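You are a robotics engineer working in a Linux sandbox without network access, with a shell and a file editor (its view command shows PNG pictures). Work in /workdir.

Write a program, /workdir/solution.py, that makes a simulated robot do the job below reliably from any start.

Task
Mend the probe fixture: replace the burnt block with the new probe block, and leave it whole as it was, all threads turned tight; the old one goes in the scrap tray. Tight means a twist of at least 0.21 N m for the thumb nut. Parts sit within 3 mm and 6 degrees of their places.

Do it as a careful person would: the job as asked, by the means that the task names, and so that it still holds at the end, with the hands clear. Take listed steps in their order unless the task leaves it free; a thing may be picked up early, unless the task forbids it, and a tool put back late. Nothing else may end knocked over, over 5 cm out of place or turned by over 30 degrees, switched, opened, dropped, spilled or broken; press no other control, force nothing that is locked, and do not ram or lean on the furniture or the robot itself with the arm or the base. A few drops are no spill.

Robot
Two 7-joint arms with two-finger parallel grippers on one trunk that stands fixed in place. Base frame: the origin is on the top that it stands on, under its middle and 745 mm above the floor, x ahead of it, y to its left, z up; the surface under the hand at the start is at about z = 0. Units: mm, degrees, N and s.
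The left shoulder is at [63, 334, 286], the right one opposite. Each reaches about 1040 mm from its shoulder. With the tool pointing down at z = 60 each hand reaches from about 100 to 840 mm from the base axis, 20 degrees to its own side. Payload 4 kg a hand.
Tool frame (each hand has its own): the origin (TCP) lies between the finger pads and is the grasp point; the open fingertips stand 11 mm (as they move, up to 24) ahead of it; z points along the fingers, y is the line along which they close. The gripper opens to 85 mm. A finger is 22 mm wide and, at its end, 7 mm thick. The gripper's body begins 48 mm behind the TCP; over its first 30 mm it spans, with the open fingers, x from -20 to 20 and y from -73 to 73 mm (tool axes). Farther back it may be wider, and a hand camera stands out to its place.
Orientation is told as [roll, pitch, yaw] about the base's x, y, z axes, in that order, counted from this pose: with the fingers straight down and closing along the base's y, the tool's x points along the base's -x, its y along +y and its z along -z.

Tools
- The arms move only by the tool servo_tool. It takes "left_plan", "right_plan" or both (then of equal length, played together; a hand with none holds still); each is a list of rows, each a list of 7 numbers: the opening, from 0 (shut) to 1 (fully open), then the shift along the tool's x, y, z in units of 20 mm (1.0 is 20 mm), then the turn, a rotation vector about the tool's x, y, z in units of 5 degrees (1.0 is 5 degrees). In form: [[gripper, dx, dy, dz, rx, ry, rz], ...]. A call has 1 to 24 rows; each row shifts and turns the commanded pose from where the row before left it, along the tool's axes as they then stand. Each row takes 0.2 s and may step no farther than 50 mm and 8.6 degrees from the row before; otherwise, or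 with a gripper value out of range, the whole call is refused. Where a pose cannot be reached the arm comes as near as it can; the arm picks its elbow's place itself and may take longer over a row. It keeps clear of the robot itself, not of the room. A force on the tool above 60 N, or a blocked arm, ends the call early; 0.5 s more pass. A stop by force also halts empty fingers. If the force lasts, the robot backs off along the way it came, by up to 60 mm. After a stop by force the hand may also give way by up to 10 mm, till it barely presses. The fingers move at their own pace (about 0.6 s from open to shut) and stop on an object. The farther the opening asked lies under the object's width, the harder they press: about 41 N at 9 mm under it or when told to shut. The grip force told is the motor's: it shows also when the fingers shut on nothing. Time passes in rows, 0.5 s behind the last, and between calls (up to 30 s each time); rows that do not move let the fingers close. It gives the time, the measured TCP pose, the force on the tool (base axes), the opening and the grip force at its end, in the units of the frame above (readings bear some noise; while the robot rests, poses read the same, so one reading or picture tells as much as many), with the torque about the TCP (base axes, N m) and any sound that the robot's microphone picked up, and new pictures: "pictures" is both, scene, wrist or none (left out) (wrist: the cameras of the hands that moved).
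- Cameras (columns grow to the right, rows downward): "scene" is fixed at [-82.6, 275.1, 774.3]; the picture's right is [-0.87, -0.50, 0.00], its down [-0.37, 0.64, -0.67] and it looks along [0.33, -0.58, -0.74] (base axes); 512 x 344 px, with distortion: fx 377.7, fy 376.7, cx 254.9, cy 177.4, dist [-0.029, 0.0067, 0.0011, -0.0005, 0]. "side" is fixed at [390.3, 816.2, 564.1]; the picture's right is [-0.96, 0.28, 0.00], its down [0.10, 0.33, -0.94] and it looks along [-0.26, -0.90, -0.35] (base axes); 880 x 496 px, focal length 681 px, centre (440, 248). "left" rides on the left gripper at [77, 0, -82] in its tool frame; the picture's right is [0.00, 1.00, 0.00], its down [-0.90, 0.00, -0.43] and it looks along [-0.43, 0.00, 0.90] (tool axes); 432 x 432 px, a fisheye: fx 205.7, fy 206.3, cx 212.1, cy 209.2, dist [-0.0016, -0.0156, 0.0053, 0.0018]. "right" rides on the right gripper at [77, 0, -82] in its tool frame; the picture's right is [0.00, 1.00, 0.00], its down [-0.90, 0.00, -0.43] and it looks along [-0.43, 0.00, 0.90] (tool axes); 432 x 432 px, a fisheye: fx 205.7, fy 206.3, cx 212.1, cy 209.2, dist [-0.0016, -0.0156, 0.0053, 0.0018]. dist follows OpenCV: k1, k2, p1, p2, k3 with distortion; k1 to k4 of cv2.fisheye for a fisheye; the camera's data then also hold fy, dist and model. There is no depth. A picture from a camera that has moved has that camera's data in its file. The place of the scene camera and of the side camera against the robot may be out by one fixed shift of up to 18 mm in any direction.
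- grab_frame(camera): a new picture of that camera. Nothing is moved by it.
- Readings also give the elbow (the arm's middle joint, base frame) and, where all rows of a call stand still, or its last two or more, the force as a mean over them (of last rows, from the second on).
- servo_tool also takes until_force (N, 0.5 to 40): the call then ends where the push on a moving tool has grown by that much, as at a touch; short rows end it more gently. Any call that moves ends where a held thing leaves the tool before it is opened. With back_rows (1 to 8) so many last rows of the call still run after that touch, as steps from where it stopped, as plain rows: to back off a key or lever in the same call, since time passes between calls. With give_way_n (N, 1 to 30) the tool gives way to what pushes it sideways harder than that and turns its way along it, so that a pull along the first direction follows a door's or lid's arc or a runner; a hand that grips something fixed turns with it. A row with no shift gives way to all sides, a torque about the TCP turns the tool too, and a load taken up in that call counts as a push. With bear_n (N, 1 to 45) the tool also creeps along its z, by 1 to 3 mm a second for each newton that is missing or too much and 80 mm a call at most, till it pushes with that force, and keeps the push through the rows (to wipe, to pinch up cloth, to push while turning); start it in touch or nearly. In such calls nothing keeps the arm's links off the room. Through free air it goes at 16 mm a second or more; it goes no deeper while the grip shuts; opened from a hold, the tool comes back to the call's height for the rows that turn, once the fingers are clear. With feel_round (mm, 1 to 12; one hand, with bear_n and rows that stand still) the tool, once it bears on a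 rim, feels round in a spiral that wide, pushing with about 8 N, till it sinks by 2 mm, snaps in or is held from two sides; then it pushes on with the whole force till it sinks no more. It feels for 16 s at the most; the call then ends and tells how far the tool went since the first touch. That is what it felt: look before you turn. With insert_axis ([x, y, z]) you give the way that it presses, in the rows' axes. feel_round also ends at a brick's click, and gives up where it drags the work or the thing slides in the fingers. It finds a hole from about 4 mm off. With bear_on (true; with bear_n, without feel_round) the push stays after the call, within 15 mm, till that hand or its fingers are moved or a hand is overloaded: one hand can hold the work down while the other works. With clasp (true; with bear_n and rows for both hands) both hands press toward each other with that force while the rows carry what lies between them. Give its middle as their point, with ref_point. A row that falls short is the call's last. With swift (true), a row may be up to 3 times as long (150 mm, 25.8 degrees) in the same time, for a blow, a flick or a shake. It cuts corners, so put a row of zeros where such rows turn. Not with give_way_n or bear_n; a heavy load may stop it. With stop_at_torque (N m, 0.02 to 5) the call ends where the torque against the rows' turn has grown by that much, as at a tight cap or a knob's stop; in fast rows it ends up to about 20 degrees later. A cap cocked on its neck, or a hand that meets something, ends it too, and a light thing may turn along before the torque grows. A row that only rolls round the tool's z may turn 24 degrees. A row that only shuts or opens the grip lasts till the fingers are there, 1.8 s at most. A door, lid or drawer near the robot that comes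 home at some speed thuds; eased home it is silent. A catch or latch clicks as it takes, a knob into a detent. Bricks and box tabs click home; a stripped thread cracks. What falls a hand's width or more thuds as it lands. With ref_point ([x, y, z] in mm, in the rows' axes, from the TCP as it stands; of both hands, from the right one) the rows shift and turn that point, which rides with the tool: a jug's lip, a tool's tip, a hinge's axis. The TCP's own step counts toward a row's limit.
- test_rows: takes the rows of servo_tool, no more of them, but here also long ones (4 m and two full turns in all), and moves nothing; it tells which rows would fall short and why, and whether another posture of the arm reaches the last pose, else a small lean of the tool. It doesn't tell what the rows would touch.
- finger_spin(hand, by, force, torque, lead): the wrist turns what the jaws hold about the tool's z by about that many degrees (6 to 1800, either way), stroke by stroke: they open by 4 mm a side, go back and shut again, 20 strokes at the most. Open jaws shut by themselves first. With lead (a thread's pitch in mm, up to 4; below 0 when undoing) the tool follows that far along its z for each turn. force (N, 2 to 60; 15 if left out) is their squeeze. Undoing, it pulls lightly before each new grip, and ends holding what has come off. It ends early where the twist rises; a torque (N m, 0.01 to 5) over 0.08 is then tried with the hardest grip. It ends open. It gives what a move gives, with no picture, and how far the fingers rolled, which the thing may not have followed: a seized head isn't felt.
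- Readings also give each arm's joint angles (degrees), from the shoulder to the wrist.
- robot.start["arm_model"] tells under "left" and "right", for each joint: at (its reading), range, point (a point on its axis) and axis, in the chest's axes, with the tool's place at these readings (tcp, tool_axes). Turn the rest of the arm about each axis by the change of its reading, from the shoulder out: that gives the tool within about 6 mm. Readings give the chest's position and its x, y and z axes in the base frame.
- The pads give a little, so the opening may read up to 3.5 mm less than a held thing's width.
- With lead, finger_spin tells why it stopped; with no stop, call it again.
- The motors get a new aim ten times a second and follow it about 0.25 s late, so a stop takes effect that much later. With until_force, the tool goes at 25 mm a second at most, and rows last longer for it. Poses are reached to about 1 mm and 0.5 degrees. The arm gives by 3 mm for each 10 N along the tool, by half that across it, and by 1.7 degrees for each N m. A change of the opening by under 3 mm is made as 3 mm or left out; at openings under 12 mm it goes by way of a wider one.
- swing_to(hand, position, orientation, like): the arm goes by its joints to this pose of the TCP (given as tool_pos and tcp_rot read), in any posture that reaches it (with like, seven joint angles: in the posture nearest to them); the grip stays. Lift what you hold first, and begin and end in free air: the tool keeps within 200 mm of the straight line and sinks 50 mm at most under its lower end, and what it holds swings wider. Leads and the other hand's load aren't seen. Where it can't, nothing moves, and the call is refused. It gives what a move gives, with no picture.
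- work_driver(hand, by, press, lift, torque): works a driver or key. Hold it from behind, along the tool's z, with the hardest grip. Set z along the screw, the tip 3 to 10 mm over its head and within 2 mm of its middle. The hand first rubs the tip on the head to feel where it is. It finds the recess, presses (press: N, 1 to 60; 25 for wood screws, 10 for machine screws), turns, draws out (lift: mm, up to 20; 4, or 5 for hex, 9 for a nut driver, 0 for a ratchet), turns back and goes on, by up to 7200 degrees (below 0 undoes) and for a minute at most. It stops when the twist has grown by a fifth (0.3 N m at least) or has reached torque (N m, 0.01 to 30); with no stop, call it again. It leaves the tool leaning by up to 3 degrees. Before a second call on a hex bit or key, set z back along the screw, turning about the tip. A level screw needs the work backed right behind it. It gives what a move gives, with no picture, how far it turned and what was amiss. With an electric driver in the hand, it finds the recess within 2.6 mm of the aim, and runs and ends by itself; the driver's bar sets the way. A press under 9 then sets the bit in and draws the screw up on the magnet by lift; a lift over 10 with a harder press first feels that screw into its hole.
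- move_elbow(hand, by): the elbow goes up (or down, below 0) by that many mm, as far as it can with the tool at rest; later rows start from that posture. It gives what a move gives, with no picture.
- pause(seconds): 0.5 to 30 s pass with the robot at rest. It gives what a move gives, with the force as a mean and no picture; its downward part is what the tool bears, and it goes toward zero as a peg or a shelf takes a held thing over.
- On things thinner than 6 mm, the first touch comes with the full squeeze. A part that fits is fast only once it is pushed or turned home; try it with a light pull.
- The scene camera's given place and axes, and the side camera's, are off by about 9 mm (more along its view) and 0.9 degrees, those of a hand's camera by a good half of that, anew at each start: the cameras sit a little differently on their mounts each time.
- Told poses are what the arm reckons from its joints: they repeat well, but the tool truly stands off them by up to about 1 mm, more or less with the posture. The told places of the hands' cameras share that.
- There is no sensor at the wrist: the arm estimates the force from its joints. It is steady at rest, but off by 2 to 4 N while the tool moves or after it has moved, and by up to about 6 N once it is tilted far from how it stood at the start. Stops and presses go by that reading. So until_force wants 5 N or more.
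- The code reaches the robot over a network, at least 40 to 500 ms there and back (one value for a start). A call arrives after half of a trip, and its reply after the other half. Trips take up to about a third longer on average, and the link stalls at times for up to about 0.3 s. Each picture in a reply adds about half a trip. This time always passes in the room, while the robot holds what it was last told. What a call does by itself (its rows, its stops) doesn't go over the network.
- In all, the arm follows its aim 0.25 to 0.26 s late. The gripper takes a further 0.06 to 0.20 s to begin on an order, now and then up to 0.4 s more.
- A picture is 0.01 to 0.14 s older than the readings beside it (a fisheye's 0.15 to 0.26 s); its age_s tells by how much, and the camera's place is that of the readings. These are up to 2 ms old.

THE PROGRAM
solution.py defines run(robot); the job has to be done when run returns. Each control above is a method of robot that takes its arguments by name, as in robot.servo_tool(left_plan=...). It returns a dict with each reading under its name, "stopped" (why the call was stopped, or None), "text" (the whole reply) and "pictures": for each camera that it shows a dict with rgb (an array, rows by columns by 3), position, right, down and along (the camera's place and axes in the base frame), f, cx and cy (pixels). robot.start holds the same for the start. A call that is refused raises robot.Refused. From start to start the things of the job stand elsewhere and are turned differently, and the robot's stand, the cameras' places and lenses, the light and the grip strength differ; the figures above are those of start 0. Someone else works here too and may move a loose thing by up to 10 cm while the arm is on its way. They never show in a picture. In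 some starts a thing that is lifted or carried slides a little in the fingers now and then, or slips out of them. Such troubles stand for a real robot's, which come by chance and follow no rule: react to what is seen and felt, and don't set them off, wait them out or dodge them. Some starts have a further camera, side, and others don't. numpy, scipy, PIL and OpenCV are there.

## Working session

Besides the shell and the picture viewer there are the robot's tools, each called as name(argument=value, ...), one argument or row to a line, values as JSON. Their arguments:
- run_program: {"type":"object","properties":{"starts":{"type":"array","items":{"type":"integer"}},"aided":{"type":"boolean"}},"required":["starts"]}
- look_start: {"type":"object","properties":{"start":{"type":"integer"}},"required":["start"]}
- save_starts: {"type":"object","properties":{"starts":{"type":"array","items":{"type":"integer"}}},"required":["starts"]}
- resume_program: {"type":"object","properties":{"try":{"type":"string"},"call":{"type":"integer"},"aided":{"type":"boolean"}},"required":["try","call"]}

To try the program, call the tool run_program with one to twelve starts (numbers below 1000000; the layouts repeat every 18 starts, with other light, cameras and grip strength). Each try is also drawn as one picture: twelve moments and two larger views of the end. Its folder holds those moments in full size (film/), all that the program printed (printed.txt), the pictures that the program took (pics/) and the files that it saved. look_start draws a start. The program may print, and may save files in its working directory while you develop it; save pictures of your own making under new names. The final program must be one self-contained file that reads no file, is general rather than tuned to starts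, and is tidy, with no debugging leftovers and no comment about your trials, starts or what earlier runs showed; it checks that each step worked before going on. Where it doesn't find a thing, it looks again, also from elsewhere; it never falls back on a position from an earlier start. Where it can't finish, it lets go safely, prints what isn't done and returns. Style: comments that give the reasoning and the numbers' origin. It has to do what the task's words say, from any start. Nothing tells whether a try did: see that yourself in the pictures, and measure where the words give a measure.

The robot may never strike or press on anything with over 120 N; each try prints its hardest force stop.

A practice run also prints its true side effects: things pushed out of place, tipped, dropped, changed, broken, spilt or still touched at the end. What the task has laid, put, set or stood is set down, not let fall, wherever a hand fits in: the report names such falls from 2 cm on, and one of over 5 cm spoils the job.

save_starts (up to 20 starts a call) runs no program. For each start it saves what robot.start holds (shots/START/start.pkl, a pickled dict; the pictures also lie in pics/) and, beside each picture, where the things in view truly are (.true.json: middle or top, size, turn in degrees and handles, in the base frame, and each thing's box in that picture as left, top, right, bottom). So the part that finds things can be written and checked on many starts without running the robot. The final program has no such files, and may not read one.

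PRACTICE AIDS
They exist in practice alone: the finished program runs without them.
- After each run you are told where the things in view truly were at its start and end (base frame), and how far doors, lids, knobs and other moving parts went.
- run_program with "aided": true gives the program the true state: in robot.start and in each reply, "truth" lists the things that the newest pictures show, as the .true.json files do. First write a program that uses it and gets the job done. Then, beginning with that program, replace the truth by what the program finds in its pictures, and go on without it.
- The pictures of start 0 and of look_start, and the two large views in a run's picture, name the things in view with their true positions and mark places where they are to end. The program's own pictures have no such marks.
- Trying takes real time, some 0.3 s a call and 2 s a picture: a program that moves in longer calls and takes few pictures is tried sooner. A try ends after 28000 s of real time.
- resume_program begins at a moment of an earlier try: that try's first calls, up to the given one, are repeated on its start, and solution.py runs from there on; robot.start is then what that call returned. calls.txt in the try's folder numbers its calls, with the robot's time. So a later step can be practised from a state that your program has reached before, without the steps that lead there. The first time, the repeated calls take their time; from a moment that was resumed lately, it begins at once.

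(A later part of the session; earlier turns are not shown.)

View /tmp/a.png

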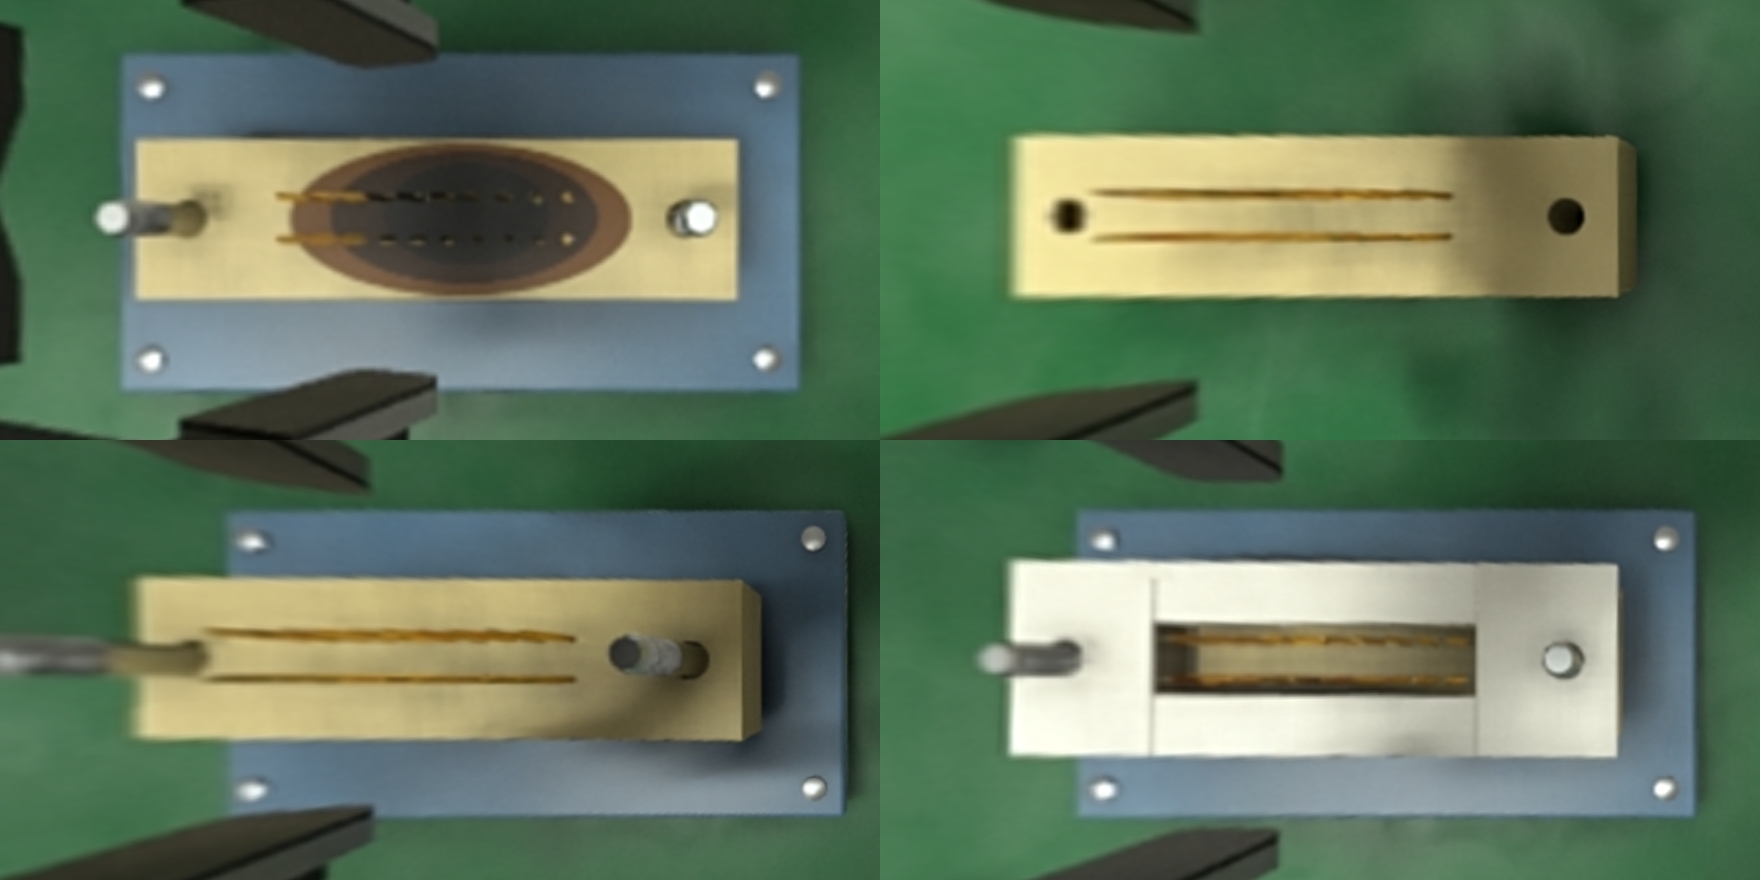

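run_program(
  starts=[40,47,50,51,52,53,36,44,45,58,68,69],
  aided=true,
)

```text
start 40: the program ran to its end; ended at 642 s after 249 calls; force stops 0; side effects: none; picture: runs/032_start40/film.png
truly, at the start (base frame, mm): probe block middle [250.0, 361.0, 15.0], turned -3.0 degrees; guide plate middle [177.0, 135.0, 45.0], turned -90.0 degrees; thumb nut middle [177.0, 197.0, 58.0], turned -90.0 degrees; thumb nut middle [177.0, 73.0, 58.0], turned -90.0 degrees; burnt block middle [177.0, 135.0, 39.0], turned -90.0 degrees; scrap tray top [118.0, -132.0, 4.0], turned -93.0 degrees; leaflet middle [467.0, 78.0, 133.0], turned -102.0 degrees; small probe carton middle [547.0, 555.0, 50.0], turned -86.0 degrees; long red sleeve middle [165.0, 729.0, 20.0], turned -90.0 degrees; long red sleeve middle [165.0, 761.0, 20.0], turned -90.0 degrees; scrap tray middle [118.0, -132.0, 20.0], turned -93.0 degrees; long red sleeve middle [129.0, 729.0, 20.0], turned -90.0 degrees; leaflet middle [385.0, 965.0, 133.0], turned -90.0 degrees; long red sleeve middle [129.0, 761.0, 20.0], turned -90.0 degrees
truly, at the end (base frame, mm): probe block middle [177.0, 136.0, 39.0], turned 90.0 degrees; guide plate middle [177.0, 136.0, 45.0], turned -90.0 degrees; thumb nut middle [177.0, 197.0, 58.0], turned 168.0 degrees; thumb nut middle [177.0, 73.0, 58.0], turned -164.0 degrees; burnt block middle [119.0, -130.0, 19.0], turned -93.0 degrees; scrap tray top [118.0, -132.0, 4.0], turned -93.0 degrees; leaflet middle [467.0, 78.0, 133.0], turned -102.0 degrees; scrap tray middle [118.0, -132.0, 20.0], turned -93.0 degrees
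[249] The fixture is mended.
sim 641.4 real 367 injected 0

start 47: the program ran to its end; ended at 654 s after 317 calls; force stops 0; side effects: none; picture: runs/032_start47/film.png
truly, at the start (base frame, mm): probe block middle [289.0, 281.0, 15.0], turned -77.0 degrees; guide plate middle [177.0, 135.0, 45.0], turned -90.0 degrees; thumb nut middle [177.0, 197.0, 58.0], turned -90.0 degrees; thumb nut middle [177.0, 73.0, 58.0], turned -90.0 degrees; burnt block middle [177.0, 135.0, 39.0], turned -90.0 degrees; scrap tray top [212.0, -124.0, 4.0], turned -54.0 degrees; small probe carton middle [547.0, 555.0, 50.0], turned -86.0 degrees; leaflet middle [460.0, 163.0, 133.0], turned -85.0 degrees; scrap tray middle [212.0, -124.0, 20.0], turned -54.0 degrees; long red sleeve middle [165.0, 729.0, 20.0], turned -90.0 degrees
truly, at the end (base frame, mm): probe block middle [177.0, 135.0, 39.0], turned -90.0 degrees; guide plate middle [177.0, 136.0, 45.0], turned -90.0 degrees; thumb nut middle [177.0, 197.0, 58.0], turned -131.0 degrees; thumb nut middle [177.0, 73.0, 58.0], turned 173.0 degrees; burnt block middle [211.0, -123.0, 19.0], turned -54.0 degrees; scrap tray top [212.0, -124.0, 4.0], turned -54.0 degrees; scrap tray middle [212.0, -124.0, 20.0], turned -54.0 degrees; leaflet middle [460.0, 163.0, 133.0], turned -85.0 degrees
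[317] The fixture is mended.
sim 653.9 real 399 injected 0

start 50: the program ran to its end; ended at 622 s after 264 calls; force stops 0; side effects: none; picture: runs/032_start50/film.png
truly, at the start (base frame, mm): probe block middle [53.0, 207.0, 15.0], turned 138.0 degrees; guide plate middle [177.0, 135.0, 45.0], turned -90.0 degrees; thumb nut middle [177.0, 197.0, 58.0], turned -90.0 degrees; thumb nut middle [177.0, 73.0, 58.0], turned -90.0 degrees; burnt block middle [177.0, 135.0, 39.0], turned -90.0 degrees; scrap tray top [149.0, -130.0, 4.0], turned -87.0 degrees; leaflet middle [466.0, 73.0, 133.0], turned -81.0 degrees; small probe carton middle [547.0, 555.0, 50.0], turned -86.0 degrees
truly, at the end (base frame, mm): probe block middle [177.0, 135.0, 39.0], turned -90.0 degrees; guide plate middle [178.0, 135.0, 45.0], turned -90.0 degrees; thumb nut middle [177.0, 197.0, 58.0], turned 167.0 degrees; thumb nut middle [177.0, 73.0, 58.0], turned -149.0 degrees; burnt block middle [149.0, -129.0, 19.0], turned -87.0 degrees; scrap tray top [149.0, -130.0, 4.0], turned -87.0 degrees; leaflet middle [466.0, 73.0, 133.0], turned -81.0 degrees; scrap tray middle [149.0, -130.0, 20.0], turned -87.0 degrees
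[208] The thumb nut is not where it was last seen.
[212] The thumb nut is not where it was last seen.
[264] The fixture is mended.
sim 621.5 real 374 injected 0

start 51: the program ran to its end; ended at 738 s after 319 calls; force stops 0; side effects: none; picture: runs/032_start51/film.png
truly, at the start (base frame, mm): probe block middle [225.0, 391.0, 15.0], turned -62.0 degrees; guide plate middle [177.0, 135.0, 45.0], turned -90.0 degrees; thumb nut middle [177.0, 197.0, 58.0], turned -90.0 degrees; thumb nut middle [177.0, 73.0, 58.0], turned -90.0 degrees; burnt block middle [177.0, 135.0, 39.0], turned -90.0 degrees; scrap tray top [182.0, -114.0, 4.0], turned -68.0 degrees; leaflet middle [470.0, 173.0, 133.0], turned -84.0 degrees; small probe carton middle [547.0, 555.0, 50.0], turned -86.0 degrees; scrap tray middle [182.0, -114.0, 20.0], turned -68.0 degrees; long red sleeve middle [165.0, 729.0, 20.0], turned -90.0 degrees
truly, at the end (base frame, mm): probe block middle [177.0, 135.0, 39.0], turned -90.0 degrees; guide plate middle [177.0, 135.0, 45.0], turned -90.0 degrees; thumb nut middle [177.0, 197.0, 58.0], turned 159.0 degrees; thumb nut middle [177.0, 73.0, 58.0], turned 165.0 degrees; burnt block middle [182.0, -113.0, 19.0], turned -68.0 degrees; scrap tray top [182.0, -114.0, 4.0], turned -68.0 degrees; scrap tray middle [182.0, -114.0, 20.0], turned -68.0 degrees; leaflet middle [470.0, 173.0, 133.0], turned -84.0 degrees
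[243] The thumb nut is not where it was last seen.
[319] The fixture is mended.
sim 737.8 real 427 injected 0

start 52: the program ran to its end; ended at 793 s after 348 calls; force stops 0; side effects: none; picture: runs/032_start52/film.png
truly, at the start (base frame, mm): probe block middle [122.0, -80.0, 15.0], turned 56.0 degrees; guide plate middle [177.0, -265.0, 45.0], turned -90.0 degrees; thumb nut middle [177.0, -203.0, 58.0], turned -90.0 degrees; thumb nut middle [177.0, -327.0, 58.0], turned -90.0 degrees; burnt block middle [177.0, -265.0, 39.0], turned -90.0 degrees; scrap tray top [83.0, -564.0, 4.0], turned -85.0 degrees; leaflet middle [360.0, -364.0, 133.0], turned -85.0 degrees; small probe carton middle [547.0, 155.0, 50.0], turned -86.0 degrees; small pin carton middle [537.0, -765.0, 50.0], turned -89.0 degrees
truly, at the end (base frame, mm): probe block middle [177.0, -266.0, 39.0], turned 90.0 degrees; guide plate middle [178.0, -266.0, 45.0], turned -90.0 degrees; thumb nut middle [177.0, -203.0, 58.0], turned 179.0 degrees; thumb nut middle [177.0, -327.0, 58.0], turned -136.0 degrees; burnt block middle [84.0, -565.0, 19.0], turned 95.0 degrees; scrap tray top [83.0, -564.0, 4.0], turned -85.0 degrees; long red sleeve middle [165.0, 329.0, 20.0], turned -90.0 degrees; long red sleeve middle [165.0, 361.0, 20.0], turned -90.0 degrees; long red sleeve middle [129.0, 329.0, 20.0], turned -90.0 degrees; long red sleeve middle [129.0, 361.0, 20.0], turned -90.0 degrees; leaflet middle [385.0, 565.0, 133.0], turned -90.0 degrees; small probe carton middle [547.0, 155.0, 50.0], turned -86.0 degrees
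[162] The burnt block is not where it was last seen.
[175] The scrap tray is not where it was last seen.
[348] The fixture is mended.
sim 793.2 real 468 injected 0

start 53: the program ran to its end; ended at 814 s after 329 calls; force stops 0; side effects: none; picture: runs/032_start53/film.png
truly, at the start (base frame, mm): probe block middle [309.0, -54.0, 15.0], turned -150.0 degrees; guide plate middle [177.0, -265.0, 45.0], turned -90.0 degrees; thumb nut middle [177.0, -203.0, 58.0], turned -90.0 degrees; thumb nut middle [177.0, -327.0, 58.0], turned -90.0 degrees; burnt block middle [177.0, -265.0, 39.0], turned -90.0 degrees; scrap tray top [82.0, -552.0, 4.0], turned -87.0 degrees; leaflet middle [418.0, -399.0, 133.0], turned -82.0 degrees; small probe carton middle [547.0, 155.0, 50.0], turned -86.0 degrees; small pin carton middle [537.0, -765.0, 50.0], turned -89.0 degrees; scrap tray middle [82.0, -552.0, 20.0], turned -87.0 degrees
truly, at the end (base frame, mm): probe block middle [177.0, -266.0, 39.0], turned 90.0 degrees; guide plate middle [176.0, -266.0, 45.0], turned -90.0 degrees; thumb nut middle [177.0, -203.0, 58.0], turned -135.0 degrees; thumb nut middle [177.0, -327.0, 58.0], turned -131.0 degrees; burnt block middle [81.0, -554.0, 19.0], turned 93.0 degrees; scrap tray top [82.0, -552.0, 4.0], turned -87.0 degrees; leaflet middle [386.0, 565.0, 133.0], turned -90.0 degrees; small probe carton middle [547.0, 155.0, 50.0], turned -86.0 degrees
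[173] The scrap tray is not where it was last seen.
[329] The fixture is mended.
sim 814.2 real 469 injected 0

start 36: the program ran to its end; ended at 791 s after 362 calls; force stops 0; side effects: none; picture: runs/032_start36/film.png
truly, at the start (base frame, mm): probe block middle [124.0, -62.0, 15.0], turned -50.0 degrees; guide plate middle [177.0, -265.0, 45.0], turned -90.0 degrees; thumb nut middle [177.0, -203.0, 58.0], turned -90.0 degrees; thumb nut middle [177.0, -327.0, 58.0], turned -90.0 degrees; burnt block middle [177.0, -265.0, 39.0], turned -90.0 degrees; scrap tray top [133.0, -581.0, 4.0], turned -98.0 degrees; leaflet middle [453.0, -293.0, 133.0], turned -104.0 degrees; small pin carton middle [537.0, -765.0, 50.0], turned -89.0 degrees; small probe carton middle [547.0, 155.0, 50.0], turned -86.0 degrees
truly, at the end (base frame, mm): probe block middle [178.0, -266.0, 39.0], turned -90.0 degrees; guide plate middle [178.0, -265.0, 45.0], turned -90.0 degrees; thumb nut middle [177.0, -203.0, 58.0], turned -140.0 degrees; thumb nut middle [177.0, -327.0, 58.0], turned -169.0 degrees; burnt block middle [133.0, -581.0, 19.0], turned -98.0 degrees; scrap tray top [133.0, -581.0, 4.0], turned -98.0 degrees; long red sleeve middle [165.0, 329.0, 20.0], turned -90.0 degrees; long red sleeve middle [165.0, 361.0, 20.0], turned -90.0 degrees; long red sleeve middle [129.0, 329.0, 20.0], turned -90.0 degrees; long red sleeve middle [129.0, 361.0, 20.0], turned -90.0 degrees; leaflet middle [385.0, 565.0, 133.0], turned -90.0 degrees; small probe carton middle [547.0, 155.0, 50.0], turned -86.0 degrees
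[186] probe block: stopped in row 5 (left hand): the held thing left the tool; the commanded pose is now the measure
[362] The fixture is mended.
sim 791.3 real 454 injected 0

start 44: the program ran to its end; ended at 606 s after 281 calls; force stops 0; side effects: none; picture: runs/032_start44/film.png
truly, at the start (base frame, mm): probe block middle [46.0, 114.0, 15.0], turned -166.0 degrees; guide plate middle [177.0, -65.0, 45.0], turned -90.0 degrees; thumb nut middle [177.0, -3.0, 58.0], turned -90.0 degrees; thumb nut middle [177.0, -127.0, 58.0], turned -90.0 degrees; burnt block middle [177.0, -65.0, 39.0], turned -90.0 degrees; scrap tray top [197.0, -371.0, 4.0], turned -95.0 degrees; small pin carton middle [537.0, -565.0, 50.0], turned -89.0 degrees; leaflet middle [372.0, 10.0, 133.0], turned -73.0 degrees
truly, at the end (base frame, mm): probe block middle [177.0, -65.0, 39.0], turned -90.0 degrees; guide plate middle [177.0, -65.0, 45.0], turned -90.0 degrees; thumb nut middle [177.0, -3.0, 58.0], turned 162.0 degrees; thumb nut middle [177.0, -127.0, 58.0], turned -162.0 degrees; burnt block middle [198.0, -372.0, 19.0], turned -95.0 degrees; scrap tray top [197.0, -371.0, 4.0], turned -95.0 degrees; small probe carton middle [547.0, 355.0, 50.0], turned -86.0 degrees; leaflet middle [372.0, 10.0, 133.0], turned -73.0 degrees; long red sleeve middle [165.0, 529.0, 20.0], turned -90.0 degrees; long red sleeve middle [129.0, 529.0, 20.0], turned -90.0 degrees
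[281] The fixture is mended.
sim 605.7 real 359 injected 0

start 45: the program ran to its end; ended at 641 s after 293 calls; force stops 0; side effects: none; picture: runs/032_start45/film.png
truly, at the start (base frame, mm): probe block middle [73.0, 166.0, 15.0], turned 47.0 degrees; guide plate middle [127.0, -15.0, 45.0], turned -90.0 degrees; thumb nut middle [127.0, 47.0, 58.0], turned -90.0 degrees; thumb nut middle [127.0, -77.0, 58.0], turned -90.0 degrees; burnt block middle [127.0, -15.0, 39.0], turned -90.0 degrees; scrap tray top [212.0, -315.0, 4.0], turned -103.0 degrees; leaflet middle [346.0, 55.0, 133.0], turned -103.0 degrees; small pin carton middle [487.0, -515.0, 50.0], turned -89.0 degrees; scrap tray middle [212.0, -315.0, 20.0], turned -103.0 degrees
truly, at the end (base frame, mm): probe block middle [127.0, -14.0, 39.0], turned 90.0 degrees; guide plate middle [126.0, -15.0, 45.0], turned -90.0 degrees; thumb nut middle [127.0, 47.0, 58.0], turned -139.0 degrees; thumb nut middle [127.0, -77.0, 58.0], turned -167.0 degrees; burnt block middle [212.0, -315.0, 19.0], turned -103.0 degrees; scrap tray top [212.0, -315.0, 4.0], turned -103.0 degrees; leaflet middle [346.0, 55.0, 133.0], turned -103.0 degrees; small probe carton middle [497.0, 405.0, 50.0], turned -86.0 degrees
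[173] The guide plate is not where it was last seen.
[293] The fixture is mended.
sim 640.5 real 396 injected 0

start 58: the program ran to its end; ended at 570 s after 252 calls; force stops 0; side effects: none; picture: runs/032_start58/film.png
truly, at the start (base frame, mm): probe block middle [250.0, 361.0, 15.0], turned -3.0 degrees; guide plate middle [177.0, 135.0, 45.0], turned -90.0 degrees; thumb nut middle [177.0, 197.0, 58.0], turned -90.0 degrees; thumb nut middle [177.0, 73.0, 58.0], turned -90.0 degrees; burnt block middle [177.0, 135.0, 39.0], turned -90.0 degrees; scrap tray top [118.0, -132.0, 4.0], turned -93.0 degrees; leaflet middle [467.0, 78.0, 133.0], turned -102.0 degrees; small probe carton middle [547.0, 555.0, 50.0], turned -86.0 degrees; scrap tray middle [118.0, -132.0, 20.0], turned -93.0 degrees; long red sleeve middle [165.0, 729.0, 20.0], turned -90.0 degrees
truly, at the end (base frame, mm): probe block middle [177.0, 135.0, 39.0], turned 90.0 degrees; guide plate middle [177.0, 136.0, 45.0], turned -90.0 degrees; thumb nut middle [177.0, 197.0, 58.0], turned 166.0 degrees; thumb nut middle [177.0, 73.0, 58.0], turned -174.0 degrees; burnt block middle [118.0, -130.0, 19.0], turned -93.0 degrees; scrap tray top [118.0, -132.0, 4.0], turned -93.0 degrees; leaflet middle [467.0, 78.0, 133.0], turned -102.0 degrees; scrap tray middle [118.0, -132.0, 20.0], turned -93.0 degrees
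[252] The fixture is mended.
sim 570.4 real 343 injected 0

start 68: the program ran to its end; ended at 649 s after 254 calls; force stops 0; side effects: none; picture: runs/032_start68/film.png
truly, at the start (base frame, mm): probe block middle [53.0, 207.0, 15.0], turned 138.0 degrees; guide plate middle [177.0, 135.0, 45.0], turned -90.0 degrees; thumb nut middle [177.0, 197.0, 58.0], turned -90.0 degrees; thumb nut middle [177.0, 73.0, 58.0], turned -90.0 degrees; burnt block middle [177.0, 135.0, 39.0], turned -90.0 degrees; scrap tray top [149.0, -130.0, 4.0], turned -87.0 degrees; leaflet middle [466.0, 73.0, 133.0], turned -81.0 degrees; small probe carton middle [547.0, 555.0, 50.0], turned -86.0 degrees; scrap tray middle [149.0, -130.0, 20.0], turned -87.0 degrees; long red sleeve middle [165.0, 729.0, 20.0], turned -90.0 degrees; long red sleeve middle [165.0, 761.0, 20.0], turned -90.0 degrees; leaflet middle [385.0, 965.0, 133.0], turned -90.0 degrees; long red sleeve middle [129.0, 729.0, 20.0], turned -90.0 degrees; long red sleeve middle [129.0, 761.0, 20.0], turned -90.0 degrees
truly, at the end (base frame, mm): probe block middle [177.0, 135.0, 39.0], turned 90.0 degrees; guide plate middle [177.0, 135.0, 45.0], turned -90.0 degrees; thumb nut middle [177.0, 197.0, 58.0], turned -180.0 degrees; thumb nut middle [177.0, 73.0, 58.0], turned -134.0 degrees; burnt block middle [149.0, -128.0, 19.0], turned -87.0 degrees; scrap tray top [149.0, -130.0, 4.0], turned -87.0 degrees; leaflet middle [466.0, 73.0, 133.0], turned -81.0 degrees; scrap tray middle [149.0, -130.0, 20.0], turned -87.0 degrees
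[135] The probe block is not where it was last seen.
[254] The fixture is mended.
sim 648.6 real 383 injected 0

start 69: the program ran to its end; ended at 603 s after 265 calls; force stops 0; side effects: none; picture: runs/032_start69/film.png
truly, at the start (base frame, mm): probe block middle [225.0, 391.0, 15.0], turned -62.0 degrees; guide plate middle [177.0, 135.0, 45.0], turned -90.0 degrees; thumb nut middle [177.0, 197.0, 58.0], turned -90.0 degrees; thumb nut middle [177.0, 73.0, 58.0], turned -90.0 degrees; burnt block middle [177.0, 135.0, 39.0], turned -90.0 degrees; scrap tray top [182.0, -114.0, 4.0], turned -68.0 degrees; leaflet middle [470.0, 173.0, 133.0], turned -84.0 degrees; small probe carton middle [547.0, 555.0, 50.0], turned -86.0 degrees; scrap tray middle [182.0, -114.0, 20.0], turned -68.0 degrees; long red sleeve middle [165.0, 729.0, 20.0], turned -90.0 degrees
truly, at the end (base frame, mm): probe block middle [176.0, 136.0, 39.0], turned -90.0 degrees; guide plate middle [177.0, 136.0, 45.0], turned -90.0 degrees; thumb nut middle [177.0, 197.0, 58.0], turned -172.0 degrees; thumb nut middle [177.0, 73.0, 58.0], turned 172.0 degrees; burnt block middle [182.0, -113.0, 19.0], turned -69.0 degrees; scrap tray top [182.0, -114.0, 4.0], turned -68.0 degrees; scrap tray middle [182.0, -114.0, 20.0], turned -68.0 degrees; leaflet middle [470.0, 173.0, 133.0], turned -84.0 degrees
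[265] The fixture is mended.
sim 602.8 real 376 injected 0
```

```bash
cd /workdir; ls; wc -l src/*.py sol.py; cat build.sh
```

```text
__pycache__
build.sh
cl.sh
crop.py
data.py
dev_solution.py
devlib.py
drawmap.py
e1.py
e2.py
e3.py
e4.py
ed.py
elb.py
elbstat.py
ev.sh
exp1.py
exp2.py
exp3.py
exp4.py
falls.py
gnut.py
gstat.py
kin.py
lg.sh
locstat.py
mock.py
mont.py
nutdata.py
pics
replay.py
runs
shots
show.py
sm.sh
sol.py
solution.py
spy.py
src
src_bak_025
start0
swiv.py
t1.py
t10.py
t11.py
t12.py
t13.py
t2.py
t3.py
t4.py
t5.py
t6.py
t7.py
t8.py
t9.py
tabl.py
tbox.py
tf.sh
tfit.py
tmount.py
tn.py
tnut.py
tv.py
   135 src/p1_geom.py
   158 src/p2_shapes.py
   266 src/p3_vision.py
    98 src/p4_room.py
   314 src/p5_arm.py
   369 src/p6_bench.py
   629 src/p7_job.py
  1969 sol.py
  3938 total
#!/bin/bash
cd /workdir; cat src/p*.py > sol.py
```

```bash
cd /workdir; cat src/p1_geom.py src/p2_shapes.py
```

```text
"""Mends the probe fixture.

Both thumb nuts and the guide plate are taken off and laid on the mat, the burnt block goes into
the scrap tray, and the new block, the plate and the nuts go on in that order, the nuts turned
tight. One arm works at a time. Every part is measured from close by before it is gripped and again
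in the fingers before it is put down; one that has been moved or has slipped out is looked for.
"""

import collections
import contextlib
import functools
import itertools
import operator
import re

import cv2
import numpy as np
from scipy import ndimage
from scipy.sparse import csgraph
from scipy.spatial.transform import Rotation

# ---------------------------------------------------------------------------------------------
# Geometry. Millimetres and degrees, in the robot's base frame unless said otherwise.

DOWN = np.diag([-1.0, 1.0, -1.0])  # the tool's axes at roll = pitch = yaw = 0
UP = np.array([0.0, 0.0, 1.0])
first = operator.itemgetter(0)
debug = lambda *a: None


def turn(vector):
    """Rotation matrix of a rotation vector."""
    return Rotation.from_rotvec(vector, degrees=True).as_matrix()


def turn_of(matrix):
    return Rotation.from_matrix(matrix).as_rotvec(degrees=True)


def wrap(angle, period=360.0):
    return (angle + period / 2) % period - period / 2


def bearing(vector):
    return np.degrees(np.arctan2(vector[..., 1], vector[..., 0]))


def norm(vectors):
    return np.linalg.norm(vectors, axis=-1)


class Pose:
    """A frame: p is its origin and the columns of R are its axes. Both may be stacks of many."""

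    def __init__(self, p=(0, 0, 0), R=np.eye(3)):
        self.p, self.R = np.array(p, float), np.array(R, float)

    def __matmul__(self, other):
        return Pose(self.p + self.R @ other.p, self.R @ other.R)

    def __call__(self, points):
        return np.asarray(points, float) @ self.R.swapaxes(-1, -2) + (self.p if self.p.ndim == 1 else self.p[:, None])

    @staticmethod
    def stack(poses):
        return Pose([pose.p for pose in poses], [pose.R for pose in poses])

    def inverse(self):
        return Pose(-self.R.T @ self.p, self.R.T)

    def moved(self, shift):
        return Pose(self.p + shift, self.R)

    def at_height(self, z):
        return Pose([self.p[0], self.p[1], z], self.R)

    def spun(self, angle):
        """Turned about the vertical through its origin."""
        return Pose(self.p, turn([0, 0, angle]) @ self.R)

    def nudged(self, six):
        """Shifted along and turned about its own axes."""
        return self @ Pose(six[:3], turn(six[3:]))

    def toward(self, other, share):
        shift, rotation = (np.multiply.outer(share, way) for way in (other.p - self.p, turn_of(self.R.T @ other.R)))
        return Pose(self.p + shift, self.R @ turn(rotation))

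    def gap(self, other):
        """Distance and angle to another pose."""
        return float(norm(other.p - self.p)), float(norm(turn_of(self.R.T @ other.R)))

    @property
    def yaw(self):
        """Heading of the x axis. A tool points down; there it is read off the y axis, so that it holds in a lean too."""
        return np.where(self.R[..., 2, 2] < -0.3, wrap(bearing(self.R[..., 1]) + 90), bearing(self.R[..., 0]))[()]

    @property
    def tilt(self):
        return float(np.degrees(np.arccos(np.clip(self.R[2, 2], -1, 1))))


def flat(x, y, z, yaw):
    return Pose([x, y, z], turn([0, 0, yaw]))


def hand_down(x, y, z, yaw, lean=0.0):
    """Tool pose with the fingers down and the camera standing out toward yaw.

    A positive lean tips the wrist toward the camera's side; the fingers still close level.
    """
    return Pose([x, y, z], turn([0, 0, yaw]) @ turn([0, lean, 0]) @ np.diag([1.0, -1.0, -1.0]))


def box_points(low, high, step):
    """Points on the faces of a box, at most a step apart."""
    axes = [np.linspace(a, b, int(np.ceil(abs(b - a) / step)) + 1) for a, b in zip(low, high)]
    grid = np.stack(np.meshgrid(*axes, indexing="ij"), -1).reshape(-1, 3)
    return grid[((grid == low) | (grid == high)).any(1)]


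def robust_fit(residuals, spread, scale, start=0.0):
    """Parameters that make the residuals small; each is held to zero by its prior spread.

    Residuals well over scale count little (Cauchy weights), so a few false edges do no harm.
    """
    spread = np.asarray(spread, float)
    x, free = np.zeros(len(spread)) + start, np.flatnonzero(spread)
    for _ in range(6):
        r = residuals(x)
        J = np.column_stack([(residuals(x + 0.01 * np.eye(len(x))[i]) - r) / 0.01 for i in free])
        w = 1 / (scale ** 2 + r ** 2)
        prior = spread[free] ** -2.0
        x[free] -= np.linalg.solve(J.T @ (w[:, None] * J) + np.diag(prior), J.T @ (w * r) + prior * x[free])
    return x


# ---------------------------------------------------------------------------------------------
# The parts and the hand. Sizes and heights are those of the fixture's parts as measured.

STUD_X = 62.0      # the two studs stand this far from the fixture's middle
STUD_TOP = 63.0    # their tips, which are narrower than the thread below
NUT_PITCH = 1.25
NUT_TRAVEL = 2200  # degrees from tight to free
TRAY_FLOOR = 4.0
TRAY_WALL = 6.0


class Shape:
    """An upright box or disc with its origin in the middle of its underside.

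    colour names its pixel class. Each of its contrasts weighs red, green and blue so that the shape is
    brighter than something it may be seen against. reach is its height with what sticks out of its top.
    """

    def __init__(self, size, colour=None, contrasts=(), reach=None, disc=False, holes=()):
        self.size, self.colour, self.contrasts, self.disc = np.array(size, float), colour, contrasts, disc
        self.height, self.reach = size[2], reach or size[2]
        self.half = self.size[:2] / 2
        self.hull = box_points([*-self.half, 0], [*self.half, self.reach], 12)
        self.symmetry = range(0, 360, 30 if disc else 180)  # turns that leave it as it was
        self.halo = 1.0 if disc else 0.1  # pixels by which its edges may be off; a nut's chamfer is bright or dark
        # Points on the edges of the top, and the normals that point off it. The sides are too
        # dark to be told from the mat.
        rim = self.circle(0, self.half[0], 28) if disc else self.rectangle(*self.half)
        edges = rim + [(point, -out) for x in holes for point, out in self.circle(x, 4.3, 14)]
        self.points = np.array([point for point, _ in edges]) + self.height * UP
        self.points[len(rim):, 2] = self.reach if disc else self.height
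        self.normals = np.array([out for _, out in edges])
        # A box's long sides fit also when it is shifted along them, and a nut's rim also when it
        # is upside down. So the ends and the hole are judged apart.
        self.telling = np.arange(len(edges)) >= len(rim) if disc else np.abs(self.normals[:, 0]) > 0.5
        self.inner = (self.points - 2.5 * self.normals)[:len(rim):2]  # just inside the rim
        self.skin, self.facing = self.faces(self.size)

    @staticmethod
    def faces(size):
        """Points all over a box, and their normals, as long as the share of its top that each stands for."""
        counts, points, normals = np.ceil(size / [15, 5, 4]).astype(int), [], []
        for axis, way in itertools.product(range(3), (-1, 1)):
            spans = [[way / 2] if i == axis else (np.arange(count) + 0.5) / count - 0.5 for i, count in enumerate(counts)]
            face = np.array(list(itertools.product(*spans)))
            points += list((face + UP / 2) * size)
            normals += [np.eye(3)[axis] * way * size[2] / size[axis] / len(face)] * len(face)
        return np.array(points), np.array(normals)

    @staticmethod
    def circle(x, radius, count):
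        outs = [np.array([np.cos(a), np.sin(a), 0]) for a in np.arange(count) * 2 * np.pi / count]
        return [(radius * out + [x, 0, 0], out) for out in outs]

    @staticmethod
    def rectangle(a, b):
        along = [np.linspace(3 - h, h - 3, int(h / 2.5)) for h in (a, b)]
        return ([(np.array([x, s * b, 0]), np.array([0.0, s, 0])) for s in (-1, 1) for x in along[0]]
                + [(np.array([s * a, y, 0]), np.array([s, 0.0, 0])) for s in (-1, 1) for y in along[1]])

    def outside(self, points):
        """How far points of its own frame lie outside its footprint; below zero they are inside."""
        if self.disc:
            return norm(points[..., :2]) - self.half[0]
        d = np.abs(points[..., :2]) - self.half
        return norm(np.maximum(d, 0)) + np.minimum(d.max(-1), 0)


BASE = Shape((200, 100, 12), "blue", [(-0.4, -0.4, 1.2)])
BLOCK = Shape((150, 40, 16), "cream", [(1, -0.2, -0.2)], reach=30, holes=(-STUD_X, STUD_X))
PLATE = Shape((150, 48, 10), "white", [(1, -0.2, -0.2)], holes=(-STUD_X, STUD_X))
BLOCK_SIDE = Shape((150, 16, 40), BLOCK.colour)  # lying on its side, with the pins toward y
BLOCK_OVER = Shape((150, 40, 30), BLOCK.colour)  # standing on its pins
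PLATE_SIDE = Shape((150, 10, 48), PLATE.colour)
NUT = Shape((30, 30, 16), "yellow", [(1, 0, -1.05), (1.2, -0.5, -0.3)], disc=True, holes=(0,))  # dull, or in glare
# A nut has a collar under its head. Upside down the head lies lower, and the collar lifts the hole.
NUT_OVER = Shape((30, 30, 10.5), NUT.colour, NUT.contrasts, reach=16, disc=True, holes=(0,))
NUT_RIM = Shape((10.5, 29, 29), NUT.colour)  # its head as it stands on a flat, with the collar toward x
# Its skin has a point for each 30 mm2, or 1/23 of its top: the sides of head and collar, and their faces.
NUT_OVER.skin, NUT_OVER.facing = np.swapaxes([(point + z * UP, (up * UP if up else out) / 23) for radius, z, count, up in (
    (15, 2.6, 16, 0), (15, 7.9, 16, 0), (8, 13.2, 8, 0), (12.5, 0, 14, -1), (7, 0, 8, -1), (12, 10.5, 16, 1), (6.3, 16, 6, 1))
    for point, out in Shape.circle(0, radius, count)], 0, 1)
TRAY = Shape((200, 120, 40), "yellow", [(1.2, -0.5, -0.5)])
PEDESTAL = Shape((144, 27, 24))  # it stands on the base and bears the block
STUD = Shape((9, 9, STUD_TOP), disc=True)
NUTS = (NUT, NUT_OVER, NUT_RIM)
ON_SIDE = {BLOCK: BLOCK_SIDE, PLATE: PLATE_SIDE}
ON_EDGE = (BLOCK_SIDE, BLOCK_OVER, PLATE_SIDE, NUT_RIM)
SEAT = {BLOCK: 24.0, PLATE: 40.0, **dict.fromkeys(NUTS, 50.0)}  # the height of each part's underside on the fixture


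def headroom(points, bodies, margin=1.5):
    """How high the points are over those (shape, pose) bodies that they are above or next to."""
    least = np.inf
    for shape, pose in bodies:
        local = pose.inverse()(points)
        d = shape.outside(local)
        over = (d < margin) & (d > (-TRAY_WALL - margin if shape is TRAY else -np.inf))
        least = min(least, local[over, 2].min(initial=np.inf) - shape.reach)
    return least


def fingertip(width):
    """How far the fingertips stand ahead of the TCP: they swing on 57 mm links as they close."""
    return 24.3 - 57 + np.sqrt(57 ** 2 - ((width - 13) / 2) ** 2)


def hand_boxes(width):
    """The hand in tool axes as boxes (low corner, high corner), with the fingers this far apart."""
    y, tip = width / 2, fingertip(width)
    boxes = [([-20, -25, -78], [20, 25, -54]),       # palm
             ([-42, -55, -160], [42, 55, -72]),      # gripper body
             ([-75, -20, -115], [-42, 20, -70]),     # box on the far side
             ([42, -22, -140], [95, 22, -66]),       # hand camera
             ([42, -48, -185], [88, 48, -135]),      # the arm's own camera
             ([-50, -50, -260], [50, 50, -160]),     # wrist tube
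             ([-70, -70, -370], [70, 70, -260])]     # wrist joint
    for low, high in (([-11, y, tip - 38], [11, y + 8, tip]),               # pad
                      ([-9, y + 8, tip - 38], [9, y + 14, tip - 4]),        # its holder
                      ([-16, y, -48], [16, y + 26, tip - 38]),              # links
                      ([-20, 25, -78], [20, 62 + y / 4, -48])):             # knuckle
        boxes += [(low, high), ([low[0], -high[1], low[2]], [high[0], -low[1], high[2]])]
    return boxes


@functools.cache
def hand_points(width):
    """Points on the hand; on the fingers they are so close that no stud passes between them."""
    return np.vstack([box_points(low, high, 8 if high[2] > 0 else 12 if high[2] > -100 else 30)
                      for low, high in hand_boxes(width)])


def load_of(shape, grip):
    """Points on the hand and on what it holds, in tool axes."""
    return [hand_points(shape.size[1]), grip.inverse()(shape.hull)]


class Thing:
    """A part or the tray, with its pose and its place.

    The place is "fixture", "tray" or "mat" for a thing that lies there as it should, "stud" for a
    nut that is on its thread but not tight, "astray" for a part that has fallen onto something or
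    stands on edge, "hand" while it is held and None while it is lost.
    """

    def __init__(self, name, shape, home=None):
        self.name, self.home = name, home
        self.shape = self.upright = shape  # after a fall it may lie as another shape
        self.pose = self.place = None
        self.stud = 0.0       # a nut's place along the fixture
        self.grip = None      # while it is held: the tool's pose in the thing's frame
        self.direct = False   # whether that grip serves to take it home
        self.stops = []       # where it was picked up without getting home from there
        self.tried = []       # the tool's poses in the tries to grip it since it was last lifted
        self.decoys = []      # where it seemed to be, but no hand could get at it
        self.unfit = set()    # arms that turned out to have no room to work on it
```

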